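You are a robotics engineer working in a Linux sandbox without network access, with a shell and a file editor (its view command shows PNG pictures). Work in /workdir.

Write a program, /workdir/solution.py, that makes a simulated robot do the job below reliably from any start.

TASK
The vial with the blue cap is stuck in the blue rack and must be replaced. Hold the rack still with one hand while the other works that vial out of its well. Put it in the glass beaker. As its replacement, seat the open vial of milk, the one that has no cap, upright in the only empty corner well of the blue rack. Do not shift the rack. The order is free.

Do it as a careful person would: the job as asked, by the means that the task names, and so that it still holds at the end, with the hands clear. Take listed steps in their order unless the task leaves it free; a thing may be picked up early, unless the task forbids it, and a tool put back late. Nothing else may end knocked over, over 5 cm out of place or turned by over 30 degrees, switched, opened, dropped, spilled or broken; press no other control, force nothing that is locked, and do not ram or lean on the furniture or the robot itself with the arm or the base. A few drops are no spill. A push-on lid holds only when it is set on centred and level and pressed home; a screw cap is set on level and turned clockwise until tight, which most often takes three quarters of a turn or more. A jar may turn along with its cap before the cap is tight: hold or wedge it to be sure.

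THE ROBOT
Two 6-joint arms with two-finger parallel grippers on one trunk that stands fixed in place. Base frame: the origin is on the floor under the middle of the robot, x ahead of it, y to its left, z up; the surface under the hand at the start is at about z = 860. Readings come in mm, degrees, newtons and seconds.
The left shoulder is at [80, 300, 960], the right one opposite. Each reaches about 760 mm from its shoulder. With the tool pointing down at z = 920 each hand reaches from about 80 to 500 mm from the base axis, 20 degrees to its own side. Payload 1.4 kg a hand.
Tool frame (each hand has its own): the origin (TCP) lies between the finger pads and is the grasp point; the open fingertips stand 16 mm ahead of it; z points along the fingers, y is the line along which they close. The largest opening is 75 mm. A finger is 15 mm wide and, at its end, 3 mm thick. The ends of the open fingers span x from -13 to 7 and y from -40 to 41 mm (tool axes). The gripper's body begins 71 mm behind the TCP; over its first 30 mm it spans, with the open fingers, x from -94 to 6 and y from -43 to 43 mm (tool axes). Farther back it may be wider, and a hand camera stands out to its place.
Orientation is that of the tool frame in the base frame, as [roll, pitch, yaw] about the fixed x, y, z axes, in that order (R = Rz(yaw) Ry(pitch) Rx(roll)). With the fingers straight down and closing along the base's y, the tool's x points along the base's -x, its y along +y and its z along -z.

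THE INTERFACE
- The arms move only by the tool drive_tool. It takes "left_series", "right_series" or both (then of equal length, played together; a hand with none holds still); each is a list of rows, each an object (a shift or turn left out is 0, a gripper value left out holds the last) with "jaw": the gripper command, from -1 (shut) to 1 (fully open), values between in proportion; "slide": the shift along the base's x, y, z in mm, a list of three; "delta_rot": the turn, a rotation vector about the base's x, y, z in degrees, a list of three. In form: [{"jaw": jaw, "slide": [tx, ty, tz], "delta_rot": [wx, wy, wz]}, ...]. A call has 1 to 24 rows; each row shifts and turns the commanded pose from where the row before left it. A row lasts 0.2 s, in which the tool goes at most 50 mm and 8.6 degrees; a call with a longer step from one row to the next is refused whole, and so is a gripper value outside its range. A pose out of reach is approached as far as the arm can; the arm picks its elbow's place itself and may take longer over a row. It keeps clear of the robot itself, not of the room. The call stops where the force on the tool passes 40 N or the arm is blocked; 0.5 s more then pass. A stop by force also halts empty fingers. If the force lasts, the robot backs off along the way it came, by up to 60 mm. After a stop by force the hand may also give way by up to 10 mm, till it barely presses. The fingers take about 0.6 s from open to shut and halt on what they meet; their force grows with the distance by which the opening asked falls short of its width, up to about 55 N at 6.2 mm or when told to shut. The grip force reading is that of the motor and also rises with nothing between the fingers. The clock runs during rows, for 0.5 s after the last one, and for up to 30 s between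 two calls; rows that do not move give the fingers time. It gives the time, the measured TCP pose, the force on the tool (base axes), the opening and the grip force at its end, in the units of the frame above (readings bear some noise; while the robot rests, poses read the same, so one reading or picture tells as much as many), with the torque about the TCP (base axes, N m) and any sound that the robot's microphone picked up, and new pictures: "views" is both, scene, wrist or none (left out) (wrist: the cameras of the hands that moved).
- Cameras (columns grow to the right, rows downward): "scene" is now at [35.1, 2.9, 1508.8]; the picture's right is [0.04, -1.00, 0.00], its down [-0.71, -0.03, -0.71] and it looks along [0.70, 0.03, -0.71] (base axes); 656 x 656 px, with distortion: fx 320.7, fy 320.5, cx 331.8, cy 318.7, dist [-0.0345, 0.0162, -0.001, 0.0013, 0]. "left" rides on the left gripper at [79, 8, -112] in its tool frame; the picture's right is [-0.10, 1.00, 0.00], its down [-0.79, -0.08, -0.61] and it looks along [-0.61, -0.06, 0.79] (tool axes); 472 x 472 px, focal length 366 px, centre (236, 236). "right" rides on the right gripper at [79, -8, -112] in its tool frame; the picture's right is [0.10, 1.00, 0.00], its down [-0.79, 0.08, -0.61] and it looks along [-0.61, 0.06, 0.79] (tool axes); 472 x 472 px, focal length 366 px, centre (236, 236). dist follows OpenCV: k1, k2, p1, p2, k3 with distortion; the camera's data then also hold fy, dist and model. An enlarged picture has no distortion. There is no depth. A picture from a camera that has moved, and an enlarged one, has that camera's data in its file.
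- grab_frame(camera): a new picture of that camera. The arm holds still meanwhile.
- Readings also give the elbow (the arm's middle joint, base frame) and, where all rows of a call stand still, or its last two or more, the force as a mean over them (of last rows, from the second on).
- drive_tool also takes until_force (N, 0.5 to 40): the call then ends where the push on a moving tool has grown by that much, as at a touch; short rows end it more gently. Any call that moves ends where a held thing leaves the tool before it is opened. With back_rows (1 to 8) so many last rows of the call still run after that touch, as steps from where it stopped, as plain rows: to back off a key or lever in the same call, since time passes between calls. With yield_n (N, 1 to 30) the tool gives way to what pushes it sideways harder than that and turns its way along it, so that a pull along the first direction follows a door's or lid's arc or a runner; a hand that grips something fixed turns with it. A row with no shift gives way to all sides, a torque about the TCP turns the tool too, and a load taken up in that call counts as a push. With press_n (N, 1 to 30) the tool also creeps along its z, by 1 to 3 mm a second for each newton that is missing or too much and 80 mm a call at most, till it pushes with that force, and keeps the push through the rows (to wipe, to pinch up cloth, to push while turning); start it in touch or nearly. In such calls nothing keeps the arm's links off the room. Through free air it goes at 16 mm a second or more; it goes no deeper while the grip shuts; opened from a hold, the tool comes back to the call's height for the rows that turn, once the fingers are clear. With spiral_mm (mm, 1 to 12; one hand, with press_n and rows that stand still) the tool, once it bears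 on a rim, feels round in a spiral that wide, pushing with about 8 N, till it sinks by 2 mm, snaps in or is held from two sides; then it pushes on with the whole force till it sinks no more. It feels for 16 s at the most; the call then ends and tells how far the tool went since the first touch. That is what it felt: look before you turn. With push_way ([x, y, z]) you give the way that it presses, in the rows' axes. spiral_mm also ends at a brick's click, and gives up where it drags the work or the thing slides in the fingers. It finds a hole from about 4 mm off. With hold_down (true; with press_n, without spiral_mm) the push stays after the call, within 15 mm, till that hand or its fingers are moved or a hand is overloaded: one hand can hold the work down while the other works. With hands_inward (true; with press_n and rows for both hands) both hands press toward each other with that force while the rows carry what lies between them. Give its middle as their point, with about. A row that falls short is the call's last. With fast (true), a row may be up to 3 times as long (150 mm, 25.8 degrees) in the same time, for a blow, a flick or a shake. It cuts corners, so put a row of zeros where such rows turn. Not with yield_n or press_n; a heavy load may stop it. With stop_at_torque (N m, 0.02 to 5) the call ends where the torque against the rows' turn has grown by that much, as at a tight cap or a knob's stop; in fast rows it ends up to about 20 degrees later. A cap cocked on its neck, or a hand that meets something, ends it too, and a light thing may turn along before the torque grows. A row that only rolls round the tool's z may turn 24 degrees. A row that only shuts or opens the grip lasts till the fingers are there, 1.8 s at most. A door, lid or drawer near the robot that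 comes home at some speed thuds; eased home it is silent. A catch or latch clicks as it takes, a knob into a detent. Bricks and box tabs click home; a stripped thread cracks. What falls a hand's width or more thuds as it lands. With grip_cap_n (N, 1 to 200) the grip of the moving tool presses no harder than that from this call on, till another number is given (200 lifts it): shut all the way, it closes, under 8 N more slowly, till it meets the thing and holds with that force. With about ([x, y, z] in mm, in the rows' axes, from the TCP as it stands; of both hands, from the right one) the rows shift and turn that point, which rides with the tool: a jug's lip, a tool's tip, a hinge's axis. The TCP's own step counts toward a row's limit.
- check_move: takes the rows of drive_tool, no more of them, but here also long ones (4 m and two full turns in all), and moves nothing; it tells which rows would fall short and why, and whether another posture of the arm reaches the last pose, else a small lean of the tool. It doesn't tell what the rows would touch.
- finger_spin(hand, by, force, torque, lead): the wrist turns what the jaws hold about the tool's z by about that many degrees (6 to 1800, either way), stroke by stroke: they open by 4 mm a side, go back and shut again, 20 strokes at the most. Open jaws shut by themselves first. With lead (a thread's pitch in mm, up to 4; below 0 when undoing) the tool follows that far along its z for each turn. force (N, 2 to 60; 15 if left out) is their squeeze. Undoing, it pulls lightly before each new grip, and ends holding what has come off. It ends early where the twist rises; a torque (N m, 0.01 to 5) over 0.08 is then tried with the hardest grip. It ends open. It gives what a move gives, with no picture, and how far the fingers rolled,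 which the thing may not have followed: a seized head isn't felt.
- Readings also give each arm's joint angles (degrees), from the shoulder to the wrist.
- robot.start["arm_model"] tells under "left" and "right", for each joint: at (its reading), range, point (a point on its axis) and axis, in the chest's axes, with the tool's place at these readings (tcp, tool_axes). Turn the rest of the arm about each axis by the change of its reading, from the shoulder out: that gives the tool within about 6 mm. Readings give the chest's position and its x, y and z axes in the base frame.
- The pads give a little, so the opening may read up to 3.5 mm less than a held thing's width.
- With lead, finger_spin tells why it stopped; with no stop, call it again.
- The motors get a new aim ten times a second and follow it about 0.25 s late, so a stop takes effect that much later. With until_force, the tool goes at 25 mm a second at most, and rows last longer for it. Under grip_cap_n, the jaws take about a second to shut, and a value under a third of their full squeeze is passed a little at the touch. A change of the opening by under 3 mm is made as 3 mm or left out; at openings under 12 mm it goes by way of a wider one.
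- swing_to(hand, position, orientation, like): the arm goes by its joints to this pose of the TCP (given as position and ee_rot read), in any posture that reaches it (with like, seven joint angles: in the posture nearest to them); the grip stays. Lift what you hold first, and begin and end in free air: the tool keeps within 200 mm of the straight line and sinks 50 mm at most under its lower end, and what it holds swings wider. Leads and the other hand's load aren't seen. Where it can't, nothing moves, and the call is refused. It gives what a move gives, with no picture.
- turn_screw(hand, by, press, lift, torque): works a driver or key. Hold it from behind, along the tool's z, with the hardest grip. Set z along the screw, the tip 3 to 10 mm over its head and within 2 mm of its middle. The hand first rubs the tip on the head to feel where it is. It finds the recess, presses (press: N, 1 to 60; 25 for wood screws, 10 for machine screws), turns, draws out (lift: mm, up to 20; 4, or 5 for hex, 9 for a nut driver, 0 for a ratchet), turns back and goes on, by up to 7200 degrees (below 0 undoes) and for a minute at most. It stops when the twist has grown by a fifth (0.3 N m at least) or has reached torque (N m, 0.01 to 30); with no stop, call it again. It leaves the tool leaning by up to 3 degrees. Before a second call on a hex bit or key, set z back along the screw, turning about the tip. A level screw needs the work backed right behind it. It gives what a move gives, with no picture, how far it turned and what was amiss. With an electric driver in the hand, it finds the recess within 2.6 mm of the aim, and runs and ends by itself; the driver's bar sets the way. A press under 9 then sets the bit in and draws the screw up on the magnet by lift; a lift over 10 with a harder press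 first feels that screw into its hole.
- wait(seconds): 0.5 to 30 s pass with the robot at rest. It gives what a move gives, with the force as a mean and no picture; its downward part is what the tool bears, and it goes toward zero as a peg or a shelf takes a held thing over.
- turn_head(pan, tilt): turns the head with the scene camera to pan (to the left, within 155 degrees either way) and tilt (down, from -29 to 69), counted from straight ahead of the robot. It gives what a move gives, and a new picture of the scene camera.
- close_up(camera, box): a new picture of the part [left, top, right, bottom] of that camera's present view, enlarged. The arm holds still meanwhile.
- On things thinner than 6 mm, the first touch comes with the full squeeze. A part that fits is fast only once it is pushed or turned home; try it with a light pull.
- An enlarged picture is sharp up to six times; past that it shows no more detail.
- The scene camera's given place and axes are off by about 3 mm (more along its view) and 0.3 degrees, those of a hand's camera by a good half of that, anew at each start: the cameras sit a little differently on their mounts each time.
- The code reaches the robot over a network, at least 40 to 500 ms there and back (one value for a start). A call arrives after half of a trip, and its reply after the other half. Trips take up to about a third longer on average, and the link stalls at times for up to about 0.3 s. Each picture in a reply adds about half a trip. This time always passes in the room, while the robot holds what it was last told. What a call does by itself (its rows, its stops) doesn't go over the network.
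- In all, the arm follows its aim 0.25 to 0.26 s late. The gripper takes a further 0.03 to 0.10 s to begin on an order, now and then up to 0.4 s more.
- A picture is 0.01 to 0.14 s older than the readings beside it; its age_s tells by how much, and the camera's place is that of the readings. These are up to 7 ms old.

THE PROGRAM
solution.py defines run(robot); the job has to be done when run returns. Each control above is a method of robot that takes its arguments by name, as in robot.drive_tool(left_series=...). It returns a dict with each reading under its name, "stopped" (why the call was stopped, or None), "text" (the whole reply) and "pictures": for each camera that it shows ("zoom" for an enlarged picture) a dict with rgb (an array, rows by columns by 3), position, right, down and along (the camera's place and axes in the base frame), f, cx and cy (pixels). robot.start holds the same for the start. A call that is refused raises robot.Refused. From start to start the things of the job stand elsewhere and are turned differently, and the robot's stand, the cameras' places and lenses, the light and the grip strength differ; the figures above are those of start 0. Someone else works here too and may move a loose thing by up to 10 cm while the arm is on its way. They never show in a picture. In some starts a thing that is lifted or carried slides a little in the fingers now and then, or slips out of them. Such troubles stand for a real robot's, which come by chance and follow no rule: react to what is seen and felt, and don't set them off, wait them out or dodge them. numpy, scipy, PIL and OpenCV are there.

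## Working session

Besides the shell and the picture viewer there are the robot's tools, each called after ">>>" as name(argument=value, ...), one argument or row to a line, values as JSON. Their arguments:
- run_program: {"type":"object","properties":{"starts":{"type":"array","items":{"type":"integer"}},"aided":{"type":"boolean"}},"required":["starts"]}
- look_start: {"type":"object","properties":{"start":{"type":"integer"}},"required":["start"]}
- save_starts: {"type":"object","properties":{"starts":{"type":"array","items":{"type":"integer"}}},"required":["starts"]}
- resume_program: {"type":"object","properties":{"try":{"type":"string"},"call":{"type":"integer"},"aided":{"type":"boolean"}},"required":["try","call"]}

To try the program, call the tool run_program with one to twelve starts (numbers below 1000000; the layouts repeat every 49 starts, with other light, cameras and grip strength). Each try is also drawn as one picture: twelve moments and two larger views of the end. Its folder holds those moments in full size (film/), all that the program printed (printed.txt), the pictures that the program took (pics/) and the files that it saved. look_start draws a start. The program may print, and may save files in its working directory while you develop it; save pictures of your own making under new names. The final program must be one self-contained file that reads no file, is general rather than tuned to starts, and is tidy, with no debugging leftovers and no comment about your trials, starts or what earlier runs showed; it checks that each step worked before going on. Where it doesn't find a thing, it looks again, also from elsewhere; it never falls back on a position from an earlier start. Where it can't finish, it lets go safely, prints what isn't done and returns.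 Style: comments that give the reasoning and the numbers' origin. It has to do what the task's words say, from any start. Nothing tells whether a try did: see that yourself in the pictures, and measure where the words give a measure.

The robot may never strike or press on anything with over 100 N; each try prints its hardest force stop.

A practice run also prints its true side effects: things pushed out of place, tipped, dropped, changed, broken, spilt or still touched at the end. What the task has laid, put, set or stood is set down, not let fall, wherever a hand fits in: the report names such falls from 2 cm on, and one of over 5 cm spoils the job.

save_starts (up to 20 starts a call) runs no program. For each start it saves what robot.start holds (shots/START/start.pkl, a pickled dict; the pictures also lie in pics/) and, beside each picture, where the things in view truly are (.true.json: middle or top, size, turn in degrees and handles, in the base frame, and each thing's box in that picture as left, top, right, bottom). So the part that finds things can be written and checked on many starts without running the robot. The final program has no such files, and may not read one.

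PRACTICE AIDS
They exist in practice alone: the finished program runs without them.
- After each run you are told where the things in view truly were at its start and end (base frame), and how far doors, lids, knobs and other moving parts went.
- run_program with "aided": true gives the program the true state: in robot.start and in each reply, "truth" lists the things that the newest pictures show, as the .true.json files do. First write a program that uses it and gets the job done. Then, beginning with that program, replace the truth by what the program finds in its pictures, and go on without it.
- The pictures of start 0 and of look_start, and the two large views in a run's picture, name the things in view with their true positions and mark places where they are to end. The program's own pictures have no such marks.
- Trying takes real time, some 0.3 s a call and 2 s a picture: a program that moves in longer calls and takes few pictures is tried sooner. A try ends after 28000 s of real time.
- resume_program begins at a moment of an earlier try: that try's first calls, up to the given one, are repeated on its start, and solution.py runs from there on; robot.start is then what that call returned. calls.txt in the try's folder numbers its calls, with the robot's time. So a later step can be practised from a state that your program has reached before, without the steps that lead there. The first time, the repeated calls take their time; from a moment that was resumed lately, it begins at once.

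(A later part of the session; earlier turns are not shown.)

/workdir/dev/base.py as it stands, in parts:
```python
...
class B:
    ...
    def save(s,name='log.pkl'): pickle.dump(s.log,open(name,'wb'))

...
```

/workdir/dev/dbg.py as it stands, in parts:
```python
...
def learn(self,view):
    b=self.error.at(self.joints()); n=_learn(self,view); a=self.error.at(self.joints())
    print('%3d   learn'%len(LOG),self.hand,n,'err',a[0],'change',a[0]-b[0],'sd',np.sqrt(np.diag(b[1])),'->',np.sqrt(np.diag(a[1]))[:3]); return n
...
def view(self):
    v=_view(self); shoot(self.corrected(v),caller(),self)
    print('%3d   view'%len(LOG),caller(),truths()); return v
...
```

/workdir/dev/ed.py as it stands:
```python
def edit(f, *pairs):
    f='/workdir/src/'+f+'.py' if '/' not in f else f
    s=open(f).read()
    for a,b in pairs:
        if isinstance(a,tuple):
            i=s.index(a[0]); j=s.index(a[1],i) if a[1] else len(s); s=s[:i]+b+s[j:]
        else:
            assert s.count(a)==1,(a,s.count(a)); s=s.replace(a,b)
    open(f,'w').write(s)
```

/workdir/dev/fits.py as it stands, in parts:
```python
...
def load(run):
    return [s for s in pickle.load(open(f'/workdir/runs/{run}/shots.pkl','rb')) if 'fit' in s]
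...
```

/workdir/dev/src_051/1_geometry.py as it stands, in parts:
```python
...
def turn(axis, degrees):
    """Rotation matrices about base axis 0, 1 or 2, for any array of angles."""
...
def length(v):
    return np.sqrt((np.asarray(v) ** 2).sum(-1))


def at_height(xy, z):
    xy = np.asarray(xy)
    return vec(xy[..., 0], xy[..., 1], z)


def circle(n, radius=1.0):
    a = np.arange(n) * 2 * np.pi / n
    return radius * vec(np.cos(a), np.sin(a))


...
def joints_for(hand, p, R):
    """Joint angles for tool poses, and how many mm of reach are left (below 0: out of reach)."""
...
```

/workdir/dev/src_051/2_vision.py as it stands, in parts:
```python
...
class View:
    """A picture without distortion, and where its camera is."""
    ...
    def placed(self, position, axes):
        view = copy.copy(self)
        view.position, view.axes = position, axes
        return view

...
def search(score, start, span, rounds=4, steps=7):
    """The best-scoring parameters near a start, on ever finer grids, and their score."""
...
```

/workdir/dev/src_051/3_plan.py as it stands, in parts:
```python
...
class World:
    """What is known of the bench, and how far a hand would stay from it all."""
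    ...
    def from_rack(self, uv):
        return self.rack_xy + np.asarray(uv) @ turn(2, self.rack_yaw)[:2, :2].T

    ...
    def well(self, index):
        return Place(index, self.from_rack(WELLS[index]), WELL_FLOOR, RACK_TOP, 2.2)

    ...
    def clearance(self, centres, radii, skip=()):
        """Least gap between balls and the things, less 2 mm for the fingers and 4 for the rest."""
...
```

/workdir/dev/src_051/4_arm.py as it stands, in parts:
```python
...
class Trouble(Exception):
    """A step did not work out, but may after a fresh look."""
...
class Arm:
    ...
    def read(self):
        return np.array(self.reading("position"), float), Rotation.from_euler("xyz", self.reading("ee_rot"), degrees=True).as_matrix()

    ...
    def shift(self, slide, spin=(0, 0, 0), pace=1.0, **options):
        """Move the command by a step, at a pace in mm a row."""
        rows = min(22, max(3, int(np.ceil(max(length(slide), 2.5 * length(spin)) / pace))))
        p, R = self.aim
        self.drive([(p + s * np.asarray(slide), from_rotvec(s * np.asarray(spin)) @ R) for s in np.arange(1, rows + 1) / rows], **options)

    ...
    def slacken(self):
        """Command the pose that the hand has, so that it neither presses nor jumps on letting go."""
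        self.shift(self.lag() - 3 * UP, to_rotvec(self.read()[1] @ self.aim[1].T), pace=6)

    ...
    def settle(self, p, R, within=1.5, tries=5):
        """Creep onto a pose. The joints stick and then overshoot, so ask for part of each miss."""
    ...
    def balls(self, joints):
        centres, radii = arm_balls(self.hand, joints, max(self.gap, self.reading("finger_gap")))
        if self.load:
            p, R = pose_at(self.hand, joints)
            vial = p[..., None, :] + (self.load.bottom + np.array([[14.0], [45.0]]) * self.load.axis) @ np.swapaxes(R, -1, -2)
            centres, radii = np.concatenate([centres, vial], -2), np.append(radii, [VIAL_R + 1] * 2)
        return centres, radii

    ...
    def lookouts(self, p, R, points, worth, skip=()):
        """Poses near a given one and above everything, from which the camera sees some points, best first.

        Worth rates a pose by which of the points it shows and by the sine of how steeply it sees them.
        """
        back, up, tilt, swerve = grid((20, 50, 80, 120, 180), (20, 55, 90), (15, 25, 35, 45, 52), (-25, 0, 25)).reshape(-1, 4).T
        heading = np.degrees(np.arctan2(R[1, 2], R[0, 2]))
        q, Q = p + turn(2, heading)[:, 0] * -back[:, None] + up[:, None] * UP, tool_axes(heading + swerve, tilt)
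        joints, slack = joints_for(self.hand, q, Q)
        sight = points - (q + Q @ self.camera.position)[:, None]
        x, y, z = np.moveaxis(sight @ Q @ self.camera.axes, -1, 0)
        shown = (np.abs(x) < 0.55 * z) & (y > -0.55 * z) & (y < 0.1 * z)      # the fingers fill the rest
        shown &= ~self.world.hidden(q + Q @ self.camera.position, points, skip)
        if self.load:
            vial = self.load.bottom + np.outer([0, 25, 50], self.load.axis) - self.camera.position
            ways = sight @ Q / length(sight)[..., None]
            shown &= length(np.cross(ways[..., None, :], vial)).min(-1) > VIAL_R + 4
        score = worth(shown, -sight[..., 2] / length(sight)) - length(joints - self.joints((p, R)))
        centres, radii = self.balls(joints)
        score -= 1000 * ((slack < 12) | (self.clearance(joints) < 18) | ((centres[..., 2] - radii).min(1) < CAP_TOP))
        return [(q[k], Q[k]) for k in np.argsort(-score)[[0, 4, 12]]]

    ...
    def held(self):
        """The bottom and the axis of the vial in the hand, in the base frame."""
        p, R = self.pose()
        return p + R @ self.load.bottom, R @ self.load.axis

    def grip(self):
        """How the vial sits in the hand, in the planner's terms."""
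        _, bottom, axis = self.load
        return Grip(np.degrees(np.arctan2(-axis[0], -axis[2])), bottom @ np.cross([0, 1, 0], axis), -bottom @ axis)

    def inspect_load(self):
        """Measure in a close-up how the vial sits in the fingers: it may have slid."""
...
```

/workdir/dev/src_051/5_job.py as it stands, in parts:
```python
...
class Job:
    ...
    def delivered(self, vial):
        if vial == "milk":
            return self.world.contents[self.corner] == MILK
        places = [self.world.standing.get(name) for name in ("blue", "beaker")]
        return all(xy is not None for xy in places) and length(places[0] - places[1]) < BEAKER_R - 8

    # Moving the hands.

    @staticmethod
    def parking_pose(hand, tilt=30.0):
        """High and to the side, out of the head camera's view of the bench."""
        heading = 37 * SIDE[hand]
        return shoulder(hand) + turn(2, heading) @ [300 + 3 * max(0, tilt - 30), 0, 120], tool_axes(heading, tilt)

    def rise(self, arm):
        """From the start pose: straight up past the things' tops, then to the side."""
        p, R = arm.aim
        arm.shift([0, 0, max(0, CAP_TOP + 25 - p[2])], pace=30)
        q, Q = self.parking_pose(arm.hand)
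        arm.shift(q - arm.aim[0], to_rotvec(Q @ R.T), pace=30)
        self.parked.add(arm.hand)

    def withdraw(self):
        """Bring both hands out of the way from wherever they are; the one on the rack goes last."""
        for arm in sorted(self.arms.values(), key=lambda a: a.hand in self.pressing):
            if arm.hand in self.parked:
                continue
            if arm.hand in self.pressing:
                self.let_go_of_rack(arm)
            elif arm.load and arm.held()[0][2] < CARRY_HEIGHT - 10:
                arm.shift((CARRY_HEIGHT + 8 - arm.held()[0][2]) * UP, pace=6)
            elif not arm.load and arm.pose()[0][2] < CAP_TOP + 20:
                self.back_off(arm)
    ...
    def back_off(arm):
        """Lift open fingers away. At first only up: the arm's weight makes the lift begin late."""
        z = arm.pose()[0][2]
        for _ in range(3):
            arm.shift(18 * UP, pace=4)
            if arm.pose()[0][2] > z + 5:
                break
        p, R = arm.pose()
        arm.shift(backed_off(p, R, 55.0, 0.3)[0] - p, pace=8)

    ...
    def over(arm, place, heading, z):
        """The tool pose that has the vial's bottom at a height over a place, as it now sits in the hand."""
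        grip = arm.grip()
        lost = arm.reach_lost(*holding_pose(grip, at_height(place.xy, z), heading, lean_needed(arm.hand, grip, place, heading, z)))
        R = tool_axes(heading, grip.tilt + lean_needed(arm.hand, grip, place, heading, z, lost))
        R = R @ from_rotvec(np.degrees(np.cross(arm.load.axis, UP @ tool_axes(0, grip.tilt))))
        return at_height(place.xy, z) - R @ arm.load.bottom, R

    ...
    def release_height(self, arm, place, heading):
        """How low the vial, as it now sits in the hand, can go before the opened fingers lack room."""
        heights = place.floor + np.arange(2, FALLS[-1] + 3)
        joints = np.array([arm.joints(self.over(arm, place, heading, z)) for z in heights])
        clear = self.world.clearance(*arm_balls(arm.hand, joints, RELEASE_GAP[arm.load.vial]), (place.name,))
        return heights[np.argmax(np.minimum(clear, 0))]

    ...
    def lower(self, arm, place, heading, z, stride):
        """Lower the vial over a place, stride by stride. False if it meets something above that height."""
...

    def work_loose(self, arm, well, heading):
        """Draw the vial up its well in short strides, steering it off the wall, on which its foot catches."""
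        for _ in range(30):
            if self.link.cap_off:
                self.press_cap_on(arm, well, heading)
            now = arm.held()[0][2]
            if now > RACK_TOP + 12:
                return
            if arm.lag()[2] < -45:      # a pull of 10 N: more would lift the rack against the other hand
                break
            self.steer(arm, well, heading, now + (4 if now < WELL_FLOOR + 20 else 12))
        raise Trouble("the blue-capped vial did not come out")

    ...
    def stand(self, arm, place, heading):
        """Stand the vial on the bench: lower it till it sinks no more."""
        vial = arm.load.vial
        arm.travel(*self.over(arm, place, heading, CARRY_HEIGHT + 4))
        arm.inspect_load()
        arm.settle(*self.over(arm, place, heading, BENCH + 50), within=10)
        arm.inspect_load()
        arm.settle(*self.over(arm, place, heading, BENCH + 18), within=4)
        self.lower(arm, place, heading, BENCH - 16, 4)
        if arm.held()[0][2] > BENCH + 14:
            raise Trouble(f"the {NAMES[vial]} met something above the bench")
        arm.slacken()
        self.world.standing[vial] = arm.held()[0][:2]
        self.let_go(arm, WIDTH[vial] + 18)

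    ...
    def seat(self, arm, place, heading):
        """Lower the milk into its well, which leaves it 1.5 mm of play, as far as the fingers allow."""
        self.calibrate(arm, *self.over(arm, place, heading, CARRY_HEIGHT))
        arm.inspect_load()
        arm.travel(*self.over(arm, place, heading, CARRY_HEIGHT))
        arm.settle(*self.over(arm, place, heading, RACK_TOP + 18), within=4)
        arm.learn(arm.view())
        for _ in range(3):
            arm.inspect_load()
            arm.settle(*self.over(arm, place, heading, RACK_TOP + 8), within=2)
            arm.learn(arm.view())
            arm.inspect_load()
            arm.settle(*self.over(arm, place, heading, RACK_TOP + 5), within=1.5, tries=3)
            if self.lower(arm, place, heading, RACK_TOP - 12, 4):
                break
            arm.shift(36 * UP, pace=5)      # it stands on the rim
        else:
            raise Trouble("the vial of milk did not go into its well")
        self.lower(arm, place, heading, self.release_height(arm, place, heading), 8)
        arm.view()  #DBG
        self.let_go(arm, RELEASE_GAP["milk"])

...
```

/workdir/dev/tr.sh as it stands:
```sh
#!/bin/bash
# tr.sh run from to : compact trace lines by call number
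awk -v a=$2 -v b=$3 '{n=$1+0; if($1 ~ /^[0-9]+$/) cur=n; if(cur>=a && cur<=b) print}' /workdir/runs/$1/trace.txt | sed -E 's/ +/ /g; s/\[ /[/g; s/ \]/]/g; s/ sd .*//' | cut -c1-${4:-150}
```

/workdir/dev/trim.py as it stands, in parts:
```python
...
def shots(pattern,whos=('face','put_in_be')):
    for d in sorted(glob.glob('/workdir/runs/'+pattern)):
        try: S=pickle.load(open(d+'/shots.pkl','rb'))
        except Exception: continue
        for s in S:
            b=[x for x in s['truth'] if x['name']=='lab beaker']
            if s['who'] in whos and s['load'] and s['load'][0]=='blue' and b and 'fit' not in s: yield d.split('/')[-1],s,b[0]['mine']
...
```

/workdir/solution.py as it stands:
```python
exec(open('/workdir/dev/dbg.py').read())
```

```bash
cd /workdir; cp dev/candidate_051.py solution.py; dev/tr.sh 052_start210 84 172 150 | grep -v -E "head|find_|view" | cut -c1-150
```

```text
84> plan_routes L t68 a7 b69 s+0/+30 c54
 86 144.5 L face [440.7 -38.1 986.6] lag [-0.4 2.9 2.] [-0.2 -0.2 0.3] F [2 -1 1] gap 63.7 0
 87 fit milk [542.2 -131. 856.5] moved [8.1 0.3 -3.5] lean [-0.2 0.] 0.34 ERR [8. -4.3 -3.5] tilt 0
 88 148.8 L pick_up [522.2 -111.6 949.7] lag [-1.9 3.3 1.] [0.1 0.1 0.] F [-2 2 2] gap 63.7 0
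 89 fit milk [539.5 -124.8 853.4] moved [-6.2 2.8 -3.2] lean [-0. -0.3] 0.26 ERR [2. -1.7 -6.6] tilt 0
 90 152.4 L pick_up [529. -117. 930.3] lag [-2.4 2.5 -0.1] [0.3 0.2 0.1] F [0 1 1] gap 63.7 0
 91 154.2 L pick_up [532.5 -118.9 927.4] lag [-2. 2.2 2.1] [0.3 0.2 0.2] F [-6 5 0] gap 63.7 0
 92 155.6 L pick_up [533.4 -119.3 923.3] lag [-1.9 2.2 1.] [0.5 0.3 0.4] F [-4 3 0] gap 63.7 0
 93 fit milk [539.3 -121.4 852.9] moved [-2.4 2.4 -0.4] lean [-0.2 -0.3] 0.31 ERR [-0.5 0.8 -7.1] tilt 0
 94 158.9 L pick_up [534.7 -121. 926.7] lag [-1.1 -1.2 5.2] [-0.2 -0.2 0.2] F [0 -2 1] gap 63.7 0
 95 160.5 L pick_up [534. -118.1 921.9] lag [-1. -1.4 3.2] [-0.4 -0.3 0.] F [2 -2 1] gap 63.7 0
 96 161.7 L pick_up [534.5 -117.5 921.6] lag [-0.3 -1.9 2.5] [-0.7 -0.4 -0.] F [2 -2 2] gap 63.7 0
 97 162.9 L pick_up [534.1 -117. 921.] lag [-0.2 -2.1 1.3] [-0.8 -0.4 -0.1] F [0 -1 0] gap 63.7 0
 98 164.2 L pick_up [533.2 -116.1 919.4] lag [-0.7 -1.7 -1.3] [-0.4 -0.2 -0.3] F [2 -1 -1] gap 63.7 0
 99 166.6 L grasp [533. -114.7 917.1] lag [-0.8 -0.4 -3.6] [0.1 0.1 0.] F [1 -1 -1] gap 32.7 27
100 171.2 L raise_to [536.4 -117.7 1040.5] b[542.4 -122.6 976.1] lag [-0.2 -0.8 -13.1] [1. 1. -0.] F [-4 6 -6] gap 32.7 27
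101 fit milk [543.7 -123.4 977.2] moved [1.5 0.3 1.] lean [-0.2 -0.1] 0.30 ERR [4.1 0.9 -5.8] tilt 1
101> plan_routes L t65 a8 b63 s+0/+30 c33
102 175.9 L calibrate [522.1 56.8 1087.5] b[507.7 60.8 1025.2] lag [0.5 -4. -11.4] [0.7 0.8 -0.8] F [1 -2 -2] gap 32.0 27
103 learn left 104 err [15.3 9.9 -21.4 2.7 3.8 -0.8] change [-1.6 -1.3 2.7 -0.1 -0.3 -0.3]
104 fit milk [506. 60.3 1027.6] moved [-0.7 0.4 -0.4] lean [21.9 -0.7] 0.38 ERR [3.5 -1.2 -3.3] tilt 23
105 181.7 L seat [692. 100.8 1050.9] b[703.3 103.9 987.4] lag [-5.7 -1.2 6.] [0.1 0. -0.8] F [-5 2 0] gap 32.0 27
106 183.6 L seat [697.6 100.6 1021.] b[707.1 104.4 957.3] lag [-3.5 -3.5 -5.2] [0.8 0.6 -0.5] F [-3 0 -1] gap 32.0 27
107 learn left 0 err [15.5 14.9 -31.1 2.9 4.5 -0.5] change [0. 0. 0. 0. 0. 0.]
108 fit milk [706.5 104.6 957.7] moved [-0.5 0. 0.1] lean [-0.5 -0.9] 0.33 ERR [-0.1 6.5 -8.3] tilt 0
109 188.2 L seat [698.6 104.1 1020.1] b[707.3 107.5 956.4] lag [-4. -1.4 -0.5] [1. 0.6 -0.2] F [-3 1 -1] gap 32.0 27
110 189.8 L seat [700.1 103.7 1016.4] b[708.8 106.7 952.7] lag [-3.2 -1.1 0.7] [1. 0.5 0.] F [6 -4 2] gap 32.0 27
111 191.0 L seat [700. 103.3 1009.9] b[708.1 106. 946.1] lag [-3.1 -1.2 -3.5] [1.1 1. 0.] F [-2 1 -1] gap 32.0 26
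112 192.2 L seat [700.5 103.1 1001.8] b[708.4 105.9 938.] lag [-2.4 -1.3 -13.4] [1.2 1.4 0.2] F [7 -3 1] gap 32.0 27
113 194.0 L seat [701.8 102.6 1021.6] b[711.5 104.5 958.] lag [-1.6 -1.3 -0.6] [0.5 0.2 0.1] F [-6 3 -5] gap 32.0 27
114 learn left 0 err [15.6 14.9 -31.3 2.9 4.5 -0.5] change [0. 0. 0. 0. 0. 0.]
115 fit milk [713.2 104.7 958.] moved [1.8 -0.1 0.3] lean [-4.6 1.2] 0.31 ERR [-1.5 6.6 -9.1] tilt 2
116 198.7 L seat [698.9 102.7 1017.1] b[708.9 105.1 953.6] lag [-2.8 -1.4 2.4] [0.2 -0. -0.] F [-14 7 -5] gap 32.0 27
117 200.3 L seat [699.2 102.2 1014.] b[708.5 104.8 950.3] lag [-3. -2. 4.1] [0.1 -0.2 -0.1] F [1 -1 2] gap 32.0 26
118 201.5 L seat [700.4 102.3 1011.4] b[709.6 105.1 947.7] lag [-2.1 -2.4 4.3] [0.1 -0.4 -0.] F [-9 4 -4] gap 32.0 27
119 202.7 L lower [699.6 103.1 1005.2] b[707.7 106.2 941.4] lag [-2.4 -1.9 1.9] [0.3 0.1 -0.3] F [-1 1 0] gap 32.0 26
120 203.9 L lower [698.8 103.2 998.9] b[706.4 106.2 935.] lag [-3.6 -1.8 -0.4] [0.5 0.5 -0.1] F [-6 3 -2] gap 32.0 27
121 205.1 L lower [700.7 102.5 999.] b[708.6 105.4 935.1] lag [-3.3 -2.4 3.7] [0.6 0. -0.1] F [-5 2 -1] gap 32.0 27
122 206.3 L lower [702.1 102.4 996.6] b[710.3 105.1 932.8] lag [-2.3 -2.8 5.3] [0.5 -0.6 -0.2] F [6 -4 4] gap 32.0 27
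123 207.6 L lower [702.2 103. 996.2] b[710.2 105.2 932.3] lag [-1.8 -2.7 8.8] [0.1 -1.1 -0.1] F [-1 -1 2] gap 32.0 27
124 208.8 L lower [703. 103.4 995.9] b[710.8 105.4 932.] lag [-0.6 -2.3 12.5] [-0.2 -1.5 -0.1] F [0 -1 3] gap 32.0 26
125 210.1 L lower [702.9 103.7 995.2] b[710.9 105.7 931.4] lag [0.1 -1.8 15.7] [-0.6 -2.1 0.] F [-10 4 -2] gap 32.0 27
126 212.5 L seat [697.2 105.7 1009.4] b[702.7 108.7 945.4] lag [-1. -1.9 -4.5] [0.4 0.1 -0.1] F [-3 2 -4] gap 32.0 27
127 fit milk [699. 109.7 942.8] moved [-3.4 1.9 -2.5] lean [4.9 -1.7] 0.45 ERR [6. 1.4 -1.3] tilt 6
128 215.9 L seat [702.1 102.9 1005.] b[706.7 106.6 938.5] lag [0.7 -2.1 -12.8] [0.4 1.1 -0.] F [11 -5 3] gap 32.0 27
129 217.7 L seat [702.3 103.1 1010.8] b[708.3 106.8 944.4] lag [1.1 -1. -13.7] [0.5 1.7 0.1] F [14 -7 4] gap 32.0 27
130 219.1 L seat [701.6 102.3 1013.1] b[708.8 105.6 946.8] lag [0.9 -1. -14.3] [0.3 1.6 -0.1] F [9 -4 2] gap 32.0 26
131 220.4 L seat [701.9 101.8 1014.6] b[709.4 105.6 948.4] lag [1.5 -1.3 -14.2] [0.6 1.7 -0.2] F [15 -7 3] gap 32.0 27
132 learn left 0 err [15.4 15. -31.3 2.9 4.5 -0.5] change [0. 0. 0. 0. 0. 0.]
133 fit milk [710.8 104.4 950.9] moved [0.8 -1.5 2.7] lean [-0.3 0.2] 0.33 ERR [-2.6 3.5 -8.1] tilt 1
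134 223.8 L seat [700. 103.2 1013.1] b[708.8 106. 949.6] lag [0.7 -0.4 -12.8] [0.6 1.3 -0.1] F [-2 1 -2] gap 32.0 27
135 225.0 L seat [700.3 103.1 1013.8] b[709.3 105.7 950.4] lag [0.8 -0.2 -9.7] [0.5 0.9 -0.1] F [6 -2 2] gap 32.0 26
136 226.2 L seat [699.8 103.3 1013.2] b[708.5 106. 949.7] lag [0.4 0.1 -7.5] [0.5 0.8 -0.2] F [3 -1 0] gap 32.0 26
137 227.4 L lower [700.2 102.9 1009.6] b[708.8 105.7 946.2] lag [0.6 -0. -7.1] [0.5 0.7 -0.1] F [6 -3 2] gap 32.0 27
138 228.6 L lower [699. 103.6 1000.1] b[706.7 106.7 936.6] lag [-0.3 0.5 -12.7] [0.9 1.4 -0.1] F [7 -4 1] gap 32.0 26
139 229.8 L lower [700.1 103. 997.8] b[708.2 105.9 934.2] lag [0.1 0.3 -11.] [0.9 1.4 -0.] F [14 -7 3] gap 32.0 26
140 231.0 L lower [700.9 102.7 997.4] b[709.5 105.3 933.9] lag [0.7 0.2 -7.2] [0.7 1.1 -0.] F [14 -8 3] gap 32.0 27
141 232.3 L lower [701.3 102.6 996.7] b[710. 105.3 933.2] lag [1.5 -0. -3.9] [0.6 0.9 0.1] F [5 -2 2] gap 32.0 26
142 233.5 L lower [701. 102.8 996.3] b[710.7 105.2 932.9] lag [1.6 0.1 -0.4] [0.3 -0.2 0.4] F [8 -3 3] gap 32.0 26
143 234.7 L lower [701.2 103.4 995.8] b[710.9 105.9 932.5] lag [2.2 0.7 2.9] [0.1 -0.9 0.6] F [-1 1 -1] gap 32.0 27
144 235.9 L lower [700.9 103.5 995.8] b[710.3 106. 932.4] lag [2.5 1.2 6.8] [-0. -1.4 0.8] F [4 -3 2] gap 32.0 26
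145 237.2 L lower [699.1 102.9 995.2] b[708.1 105.3 931.8] lag [1.2 1. 9.9] [-0.2 -1.5 0.6] F [-7 4 -1] gap 32.0 26
146 238.5 L lower [699.1 102.4 994.7] b[708.2 104.9 931.3] lag [0.5 0.5 13.1] [-0.3 -1.9 0.6] F [-11 7 -2] gap 32.0 26
147 239.7 L lower [699.6 103. 994.9] b[708.5 105.5 931.4] lag [0.4 0.9 16.5] [-0.5 -2.2 0.6] F [-2 0 2] gap 32.0 26
148 241.9 L seat [697.4 103.1 1017.8] b[704.3 106.2 954.1] lag [-1.6 1. 3.4] [0.3 -0.3 0.3] F [-14 7 -5] gap 32.0 27
149 fit milk [704.6 106.6 954.2] moved [0.4 0.3 0.1] lean [0.9 -0.8] 0.40 ERR [-1.7 4. -9.8] tilt 1
150 244.0 L seat [699.5 102.7 1015.8] b[707. 106. 952.2] lag [-1.4 0.8 5.] [0.4 0.1 0.] F [2 -1 1] gap 32.0 26
151 245.3 L seat [700.7 103.2 998.7] b[707.4 106.9 935.] lag [-0. 0.9 -10.] [1. 1.4 -0.1] F [-9 4 -4] gap 32.0 27
152 247.1 L seat [701.9 101.3 1005.6] b[709.8 104.3 942.1] lag [1. -0.4 -11.8] [0.9 1.3 -0.2] F [10 -6 2] gap 32.0 26
153 248.7 L seat [700.2 102.5 1007.] b[708.1 105.7 943.5] lag [0.2 -0. -15.1] [1.1 1.5 -0.1] F [6 -4 1] gap 32.0 26
154 250.2 L seat [700.7 101.9 1020.3] b[709.8 104.6 956.9] lag [0.2 -0.5 -5.2] [0.7 0.7 -0.1] F [-12 8 -4] gap 32.0 26
155 learn left 0 err [15.6 14.9 -31.3 2.9 4.5 -0.5] change [0. 0. 0. 0. 0. 0.]
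156 fit milk [715.1 104.7 960.7] moved [4.7 -0.5 1.5] lean [-4.6 1.] 0.31 ERR [-2.2 3.6 -9.4] tilt 4
157 254.0 L seat [697.6 103. 1017.7] b[710. 106.4 955.5] lag [-0.5 0.2 1.1] [0.7 -0.1 -0.1] F [-7 3 -3] gap 32.0 26
158 255.8 L seat [695.8 102.3 1013.6] b[707.4 105.4 951.2] lag [-2.1 -0. 2.9] [0.3 -0.3 -0.1] F [-3 2 0] gap 32.0 25
159 257.2 L seat [697.8 101.8 1010.6] b[708.8 105.1 948.1] lag [-1.1 -0.6 3.4] [0.3 -0.2 -0.] F [-14 8 -4] gap 32.0 26
160 258.4 L lower [697.4 102.7 1000.1] b[707.4 106.5 937.4] lag [-1.2 -0.1 -3.2] [0.6 0.5 0.1] F [4 -1 1] gap 32.0 26
161 259.7 L lower [697.8 102.9 994.8] b[707.6 106.8 932.1] lag [-1.6 0.2 -4.6] [1. 0.5 0.3] F [0 0 0] gap 32.0 26
162 260.9 L lower [698.6 103.4 994.1] b[708.4 107.1 931.5] lag [-1.7 0.9 -1.4] [1.3 0.1 0.4] F [4 -2 1] gap 32.0 26
163 262.2 L lower [698.7 102.6 995.3] b[708.5 105.3 932.6] lag [-2.1 0.6 3.2] [0.7 -0.2 0.3] F [9 -4 3] gap 32.0 26
164 263.4 L lower [699.6 103.7 992.2] b[709.2 106.5 929.5] lag [-1.6 1.7 4.1] [0.5 -0.4 0.6] F [-1 1 2] gap 32.0 26
165 264.9 L lower [698.9 103.7 990.8] b[708.5 106.6 928.1] lag [-2.3 2.4 10.5] [0.4 -0.8 0.8] F [6 -3 4] gap 32.0 26
!! 166 rack moved [1. 0. 0.] 0.0
166 266.4 L lower [700.1 104.7 989.9] b[710.2 107.6 927.2] lag [-1.6 4.1 17.5] [0.3 -1.6 1.3] F [4 -3 6] gap 32.0 26
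168 268.6 L let_go [701.2 101.2 979.3] lag [-0.1 0.3 7.1] [0.3 -0.8 0.5] F [3 -2 3] gap 40.9 0
169 270.2 L back_off [701. 100.3 996.8] lag [-0.5 -0.5 6.7] [0.1 -1. 0.4] F [-12 6 -2] gap 40.9 0
170 272.3 L back_off [680.8 98.6 1022.] lag [0.6 -0.6 -18.7] [1.2 1.8 -0.1] F [0 1 -3] gap 40.9 0
172 278.6 L park [301.3 479.2 1080.7] lag [1.7 -1.4 0.8] [0.5 -0.1 0.2] F [2 -1 1] gap 40.9 0
```

```bash
cd /workdir; cat > dev/seatstat.py <<'EOF'
import glob,re,sys,numpy as np
rows=[]
for f in sorted(glob.glob('/workdir/runs/0*_start*/trace.txt')):
    run=f.split('/')[-2]
    if int(run[:3])<int(sys.argv[1]): continue
    L=open(f).read().splitlines()
    idx=[i for i,l in enumerate(L) if re.match(r'\s*\d+\s+[\d.]+ [LR] (seat|tip_in)',l)]
    if not idx: continue
    i0=idx[0]; low=[i for i in range(i0,len(L)) if re.match(r'\s*\d+\s+[\d.]+ [LR] lower',L[i])]
    if not low: continue
    plan=[l for l in L[:i0] if 'plan_routes' in l][-1]; t=re.findall(r't(\d+)',plan)[-1]
    learns=[int(l.split()[3]) for l in L[i0:low[0]] if ' learn ' in l]
    cal=[l for l in L[:i0] if ' calibrate [' in l][-1]; cl=[l for l in L[:i0] if ' learn ' in l][-1].split()[3]
    num=lambda s: np.array(s.split(),float)
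    pc=num(re.search(r'calibrate \[([^\]]*)\]',cal).group(1)); p=num(re.search(r'lower +\[([^\]]*)\]',L[low[0]]).group(1))
    errs=[num(re.search(r'ERR \[([^\]]*)\]',l).group(1)) for l in L[i0:low[0]] if 'ERR' in l]
    rel=[l for l in L[low[0]:] if ' lower ' in l][-1]; zb=num(re.search(r' b\[([^\]]*)\]',rel).group(1))[2]
    if errs and (max(learns+[0])==0 or len(sys.argv)>2): print(run.ljust(13),'t'+t,'cal',cl.rjust(3),'dist %3.0f'%np.linalg.norm(pc-p),learns,'ERR',errs[-1],'lowers',len(low),'rel %.0f'%zb,'lag',re.search(r'lag \[([^\]]*)\]',rel).group(1).split()[-1])
    elif errs: rows.append(errs[-1])
print(len(rows),'sighted: rms',np.sqrt((np.array(rows)**2).mean(0)).round(1),'max',np.abs(rows).max(0))
EOF
python dev/seatstat.py 22
```

```text
024_start62   t59 cal 115 dist 196 [0, 0] ERR [-0.8  1.7 -1.1] lowers 9 rel 926 lag 16.7
024_start76   t54 cal 201 dist 192 [0, 0] ERR [ 1.2  2.2 -2. ] lowers 9 rel 892 lag -8.1
044_start0    t54 cal 119 dist 194 [] ERR [0.2 1.4 4.3] lowers 9 rel 943 lag 18.6
049_start0    t54 cal 233 dist 192 [] ERR [-1.2  2.9  1.3] lowers 2 rel 946 lag 1.3
049_start2    t54 cal 205 dist 185 [] ERR [ 4.8 -4.1  4. ] lowers 7 rel 941 lag 9.5
049_start49   t54 cal 243 dist 190 [] ERR [-0.1 -2.7  1.6] lowers 5 rel 944 lag 1.1
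049_start51   t54 cal 136 dist 187 [] ERR [ 4.7 -1.2  5. ] lowers 5 rel 945 lag 9.1
050_start3    t74 cal 163 dist 193 [0, 0] ERR [-1.3 -0.8 -0.5] lowers 12 rel 887 lag 6.9
052_start210  t65 cal 104 dist 201 [0, 0] ERR [-1.5  6.6 -9.1] lowers 25 rel 927 lag 17.5
36 sighted: rms [1.3 0.6 1.2] max [2.9 1.6 3.9]
```

```bash
cd /workdir; cat > dev/t8.py <<'EOF'
import pickle,sys,numpy as np
from PIL import Image,ImageDraw
out=Image.new('RGB',(472*3,472*2))
k=0
for run in sys.argv[1:]:
    S=pickle.load(open(f'/workdir/runs/{run}/shots.pkl','rb'))
    ss=[s for s in S if s['who'] in('seat','tip_in')]
    for s in ss[1:3] if len(sys.argv)<5 else ss[min(1,len(ss)-1):][:1]:
        im=Image.fromarray(s['picture']['rgb']).resize((472,472)); ImageDraw.Draw(im).text((3,460),f"{run} {s['n']}",fill='red'); out.paste(im,(k%3*472,k//3*472)); k+=1
out.save('/workdir/dev/m1.png')
EOF
python dev/t8.py 052_start210 024_start62 024_start76 050_start3 049_start0 049_start2
```

```text
(no output)
```

View /workdir/dev/m1.png

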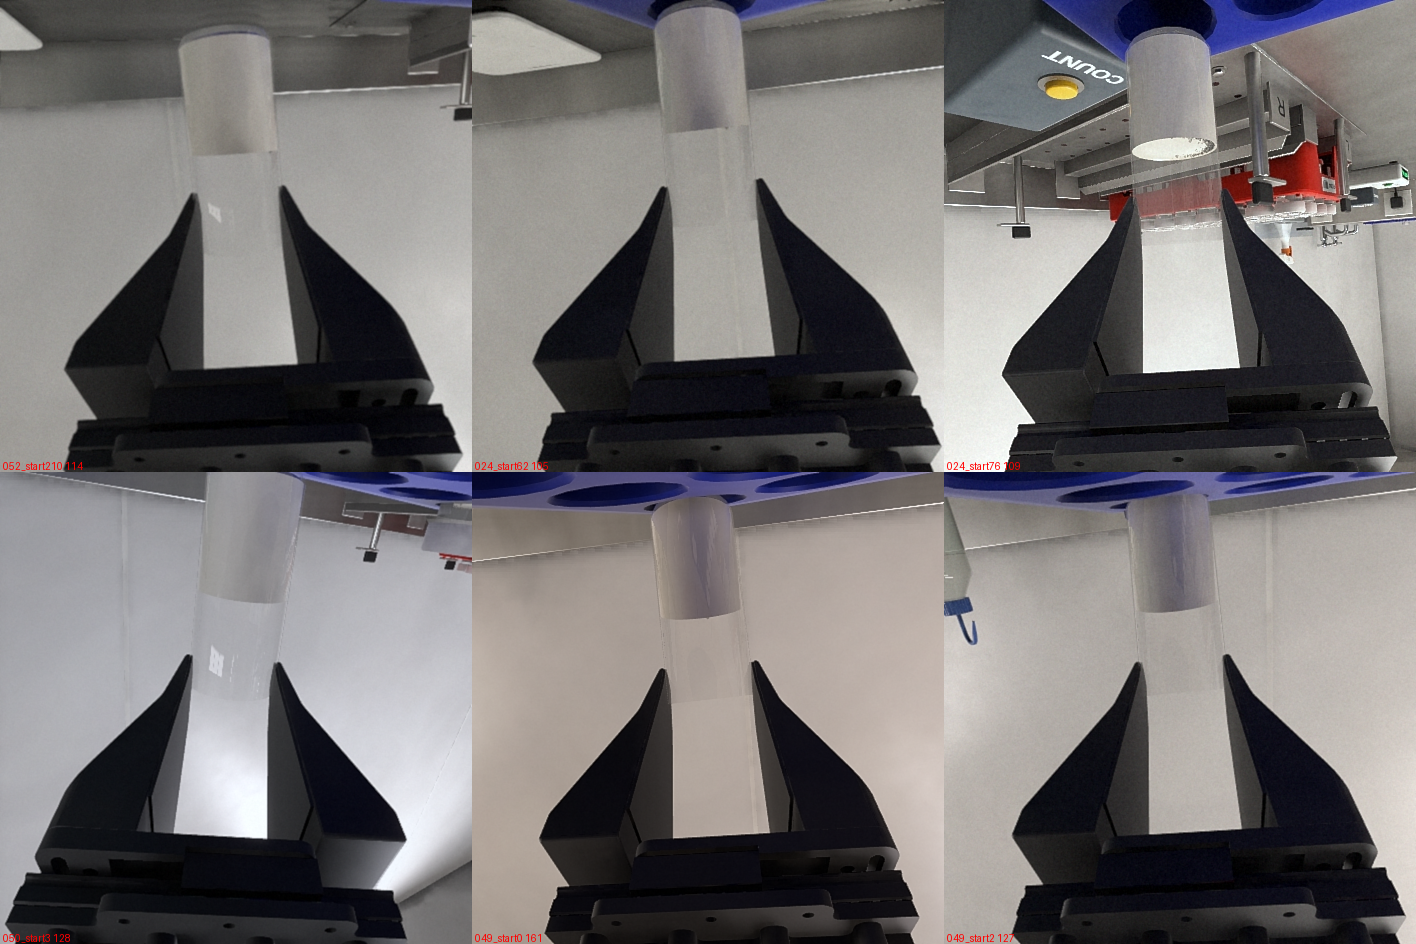

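```bash
cd /workdir; cat > dev/tlook.py <<'EOF'
import pickle,sys,glob
for f in sorted(glob.glob('/workdir/src/*.py')): exec(compile(open(f).read(),f,'exec'))
np.set_printoptions(precision=0,suppress=True,linewidth=200)
for run in sys.argv[1:]:
    S=pickle.load(open(f'/workdir/runs/{run}/shots.pkl','rb'))
    s=[s for s in S if s['who'] in('seat','tip_in')][0]
    w=World(); w.rack_xy,w.rack_yaw,w.contents=s['rack']; w.standing=s['standing']
    arm=Arm.__new__(Arm); arm.hand=s['hand']; arm.world=w; arm.load=Load(*s['load']); arm.gap=0; arm.reading=lambda n:35.0
    p,R=s['pose']; v=View(s['picture']); arm.camera=v.placed((s['position']-p)@R,R.T@s['axes'])
    arm.clearance=lambda j: w.clearance(*arm.balls(j))
    target=joints_for(arm.hand,p,R)[0]; p=p+(CARRY_HEIGHT-(p+R@arm.load.bottom)[2])*UP
    wells=at_height(w.from_rack(WELLS[w.contents==EMPTY]),RACK_TOP)
    print(run,'grip',np.array(arm.grip()),'target',target)
    for cap in (6,3,2,1.5):
        keep={}
        def worth(shown,steep):
            keep['n']=(shown*np.clip(steep-0.25,0,0.4)/0.4).sum(1); return 25*np.minimum(keep['n'],cap)
        q,Q=arm.lookouts(p,R,wells,worth)[0]; j=joints_for(arm.hand,q,Q)[0]
        print('   cap',cap,'back %.0f up %.0f tilt %.0f'%(length((q-p)[:2]),(q-p)[2],np.degrees(np.arccos(-Q[2,2]))),'dj',j-target,'%.0f'%length(j-target))
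EOF
python dev/tlook.py 052_start210 024_start62 024_start76 050_start3 049_start0 049_start2 050_start1 050_start6
```

```text
052_start210 grip [67. 10. 64.] target [-25.  60.  14.  45.  35. -16.]
   cap 6 back 180 up 20 tilt 45 dj [ -6. -31.  29.  20. -21.   2.] 52
   cap 3 back 180 up 20 tilt 45 dj [ -6. -31.  29.  20. -21.   2.] 52
   cap 2 back 180 up 20 tilt 52 dj [-12. -28.  26.  24.   2. -20.] 51
   cap 1.5 back 180 up 55 tilt 45 dj [ -6. -26.  12.  32. -21.   2.] 48
024_start62 grip [57.  7. 74.] target [-18.  59.  18.  33.  13.  -4.]
   cap 6 back 180 up 20 tilt 45 dj [ -4. -29.  22.  33.  -1.  -8.] 50
   cap 3 back 180 up 20 tilt 45 dj [ -4. -29.  22.  33.  -1.  -8.] 50
   cap 2 back 180 up 20 tilt 45 dj [ -4. -29.  22.  33.  -1.  -8.] 50
   cap 1.5 back 180 up 20 tilt 45 dj [ -4. -29.  22.  33.  -1.  -8.] 50
024_start76 grip [53.  7. 67.] target [ -1.  33.  47.  62.  41. -41.]
   cap 6 back 180 up 20 tilt 35 dj [-14. -15.   4.  20. -17.   3.] 34
   cap 3 back 180 up 20 tilt 35 dj [-14. -15.   4.  20. -17.   3.] 34
   cap 2 back 120 up 20 tilt 35 dj [ -6.  -9.  -4.  20. -21.  11.] 33
   cap 1.5 back 120 up 20 tilt 35 dj [ -6.  -9.  -4.  20. -21.  11.] 33
050_start3 grip [76. 13. 74.] target [28. 61. 22. 15. -1. -1.]
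   cap 6 back 180 up 20 tilt 52 dj [ -5. -28.  15.  46.  24. -18.] 63
   cap 3 back 180 up 20 tilt 52 dj [ -5. -28.  15.  46.  24. -18.] 63
   cap 2 back 180 up 20 tilt 52 dj [  0. -33.  24.  38.   0.   1.] 55
   cap 1.5 back 180 up 55 tilt 52 dj [  0. -28.   9.  49.   0.   1.] 57
049_start0 grip [53. 11. 73.] target [-10.  65.  17.  22.   1.   1.]
   cap 6 back 180 up 20 tilt 45 dj [ -0. -28.  15.  44.  -0.  -1.] 55
   cap 3 back 180 up 20 tilt 45 dj [ -0. -28.  15.  44.  -0.  -1.] 55
   cap 2 back 180 up 20 tilt 45 dj [ -0. -28.  15.  44.  -0.  -1.] 55
   cap 1.5 back 180 up 20 tilt 45 dj [ -0. -28.  15.  44.  -0.  -1.] 55
049_start2 grip [53. 10. 76.] target [-15.  59.  29.  14.   1.   0.]
   cap 6 back 180 up 20 tilt 45 dj [  4. -19.  -4.  60. -21.  21.] 69
   cap 3 back 180 up 20 tilt 45 dj [  4. -19.  -4.  60. -21.  21.] 69
   cap 2 back 180 up 20 tilt 45 dj [ -0. -25.   6.  51.  -0.  -1.] 57
   cap 1.5 back 180 up 20 tilt 45 dj [ -0. -25.   6.  51.  -0.  -1.] 57
050_start1 grip [60.  9. 76.] target [ 14.   9.  88.  24. -12.   6.]
   cap 6 back 120 up 20 tilt 35 dj [  2.  -5. -19.  50.   3.   8.] 54
   cap 3 back 120 up 20 tilt 45 dj [  4. -14.  -5.  35.  -0.   7.] 39
   cap 2 back 120 up 20 tilt 52 dj [  5. -19.   4.  25.  -3.   6.] 33
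   cap 1.5 back 120 up 20 tilt 52 dj [  5. -19.   4.  25.  -3.   6.] 33
050_start6 grip [54.  5. 69.] target [-9. 15. 76. 35.  0.  0.]
   cap 6 back 80 up 55 tilt 45 dj [ -6.  -4. -18.  36.  21. -23.] 52
   cap 3 back 80 up 20 tilt 45 dj [ -0. -10.  -2.  21.  -0.  -0.] 24
   cap 2 back 50 up 20 tilt 52 dj [-0. -9.  1. 10.  0. -0.] 14
   cap 1.5 back 20 up 20 tilt 52 dj [ 0. -3. -7. 11. -0. -0.] 13
```

```bash
cd /workdir/dev; cat > e1.py <<'EOF'
from ed import edit
edit('5_job',
(("        for _ in range(3):\n            arm.inspect_load()\n            arm.settle(*self.over(arm, place, heading, RACK_TOP + 8)","        self.lower(arm, place, heading, self.release_height(arm, place, heading), 8)"),
'''        arm.inspect_load()
        arm.settle(*self.over(arm, place, heading, RACK_TOP + 8), within=2)
        arm.learn(arm.view())
        arm.inspect_load()
        arm.settle(*self.over(arm, place, heading, RACK_TOP + 5), within=1.5, tries=3)
        # A steep hand's camera sees no wells from here, and then its height is in doubt by up to 10 mm.
        if not self.lower(arm, place, heading, RACK_TOP - 16, 4):
            place = self.feel_for_well(arm, place)
'''),
('''    def work_loose(self''','''    @staticmethod
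    def feel_for_well(arm, well):
        """Slide the vial's foot, bearing lightly on the rack, round in a spiral. Gives the well where it sinks in."""
        rim = before = arm.held()[0][2]
        for step in range(24):
            *foot, z = arm.held()[0]
            if z < rim - 9:
                return well._replace(xy=np.array(foot))
            aim = foot if z < before - 2 else well.xy + (4 + step / 4) * turn(2, 55 * step)[:2, 0]
            arm.shift(at_height(0.8 * np.subtract(aim, foot), arm.lag()[2] - 16), pace=2)
            before = z
        if z > RACK_TOP - 10:
            arm.slacken()
            raise Trouble("the vial of milk did not go into its well")
        return well     # no hole beside it, and too low for the rim: it is in, and binds because it leans

    def work_loose(self'''))
edit('4_arm',
('''        score -= 1000 * ((slack < 12)''','''        if self.load and self.load.vial == "milk":      # it would run over at a lean of 66 degrees
            score -= 1000 * ((Q @ self.load.axis)[:, 2] < np.cos(np.radians(40)))
        score -= 1000 * ((slack < 12)'''))
EOF
python e1.py; cat > x_miss.py <<'EOF'
# dev only: milk alone, aimed beside its well on purpose
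exec(open('/workdir/dev/dbg.py').read())
_d=Job.delivered
Job.delivered=lambda self,v: v=='blue' or _d(self,v)
_seat=Job.seat
def seat(self,arm,place,heading):
    rng=np.random.default_rng(int(abs(place.xy[0])*1000)%100000); d=rng.uniform(6,9)*circle(36)[rng.integers(36)]
    print('FAKE miss',d@turn(2,heading)[:2,:2]); return _seat(self,arm,place._replace(xy=place.xy+d),heading)
Job.seat=seat
EOF
cd ..; echo "exec(open('/workdir/dev/x_miss.py').read())" > solution.py; sed -n '/def seat/,/def tip_in/p' src/5_job.py
```

```text
    def seat(self, arm, place, heading):
        """Lower the milk into its well, which leaves it 1.5 mm of play, as far as the fingers allow."""
        self.calibrate(arm, *self.over(arm, place, heading, CARRY_HEIGHT))
        arm.inspect_load()
        arm.travel(*self.over(arm, place, heading, CARRY_HEIGHT))
        arm.settle(*self.over(arm, place, heading, RACK_TOP + 18), within=4)
        arm.learn(arm.view())
        arm.inspect_load()
        arm.settle(*self.over(arm, place, heading, RACK_TOP + 8), within=2)
        arm.learn(arm.view())
        arm.inspect_load()
        arm.settle(*self.over(arm, place, heading, RACK_TOP + 5), within=1.5, tries=3)
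        # A steep hand's camera sees no wells from here, and then its height is in doubt by up to 10 mm.
        if not self.lower(arm, place, heading, RACK_TOP - 16, 4):
            place = self.feel_for_well(arm, place)
        self.lower(arm, place, heading, self.release_height(arm, place, heading), 8)
        arm.view()  #DBG
        self.let_go(arm, RELEASE_GAP["milk"])

    def tip_in(self, arm, place, heading):
```

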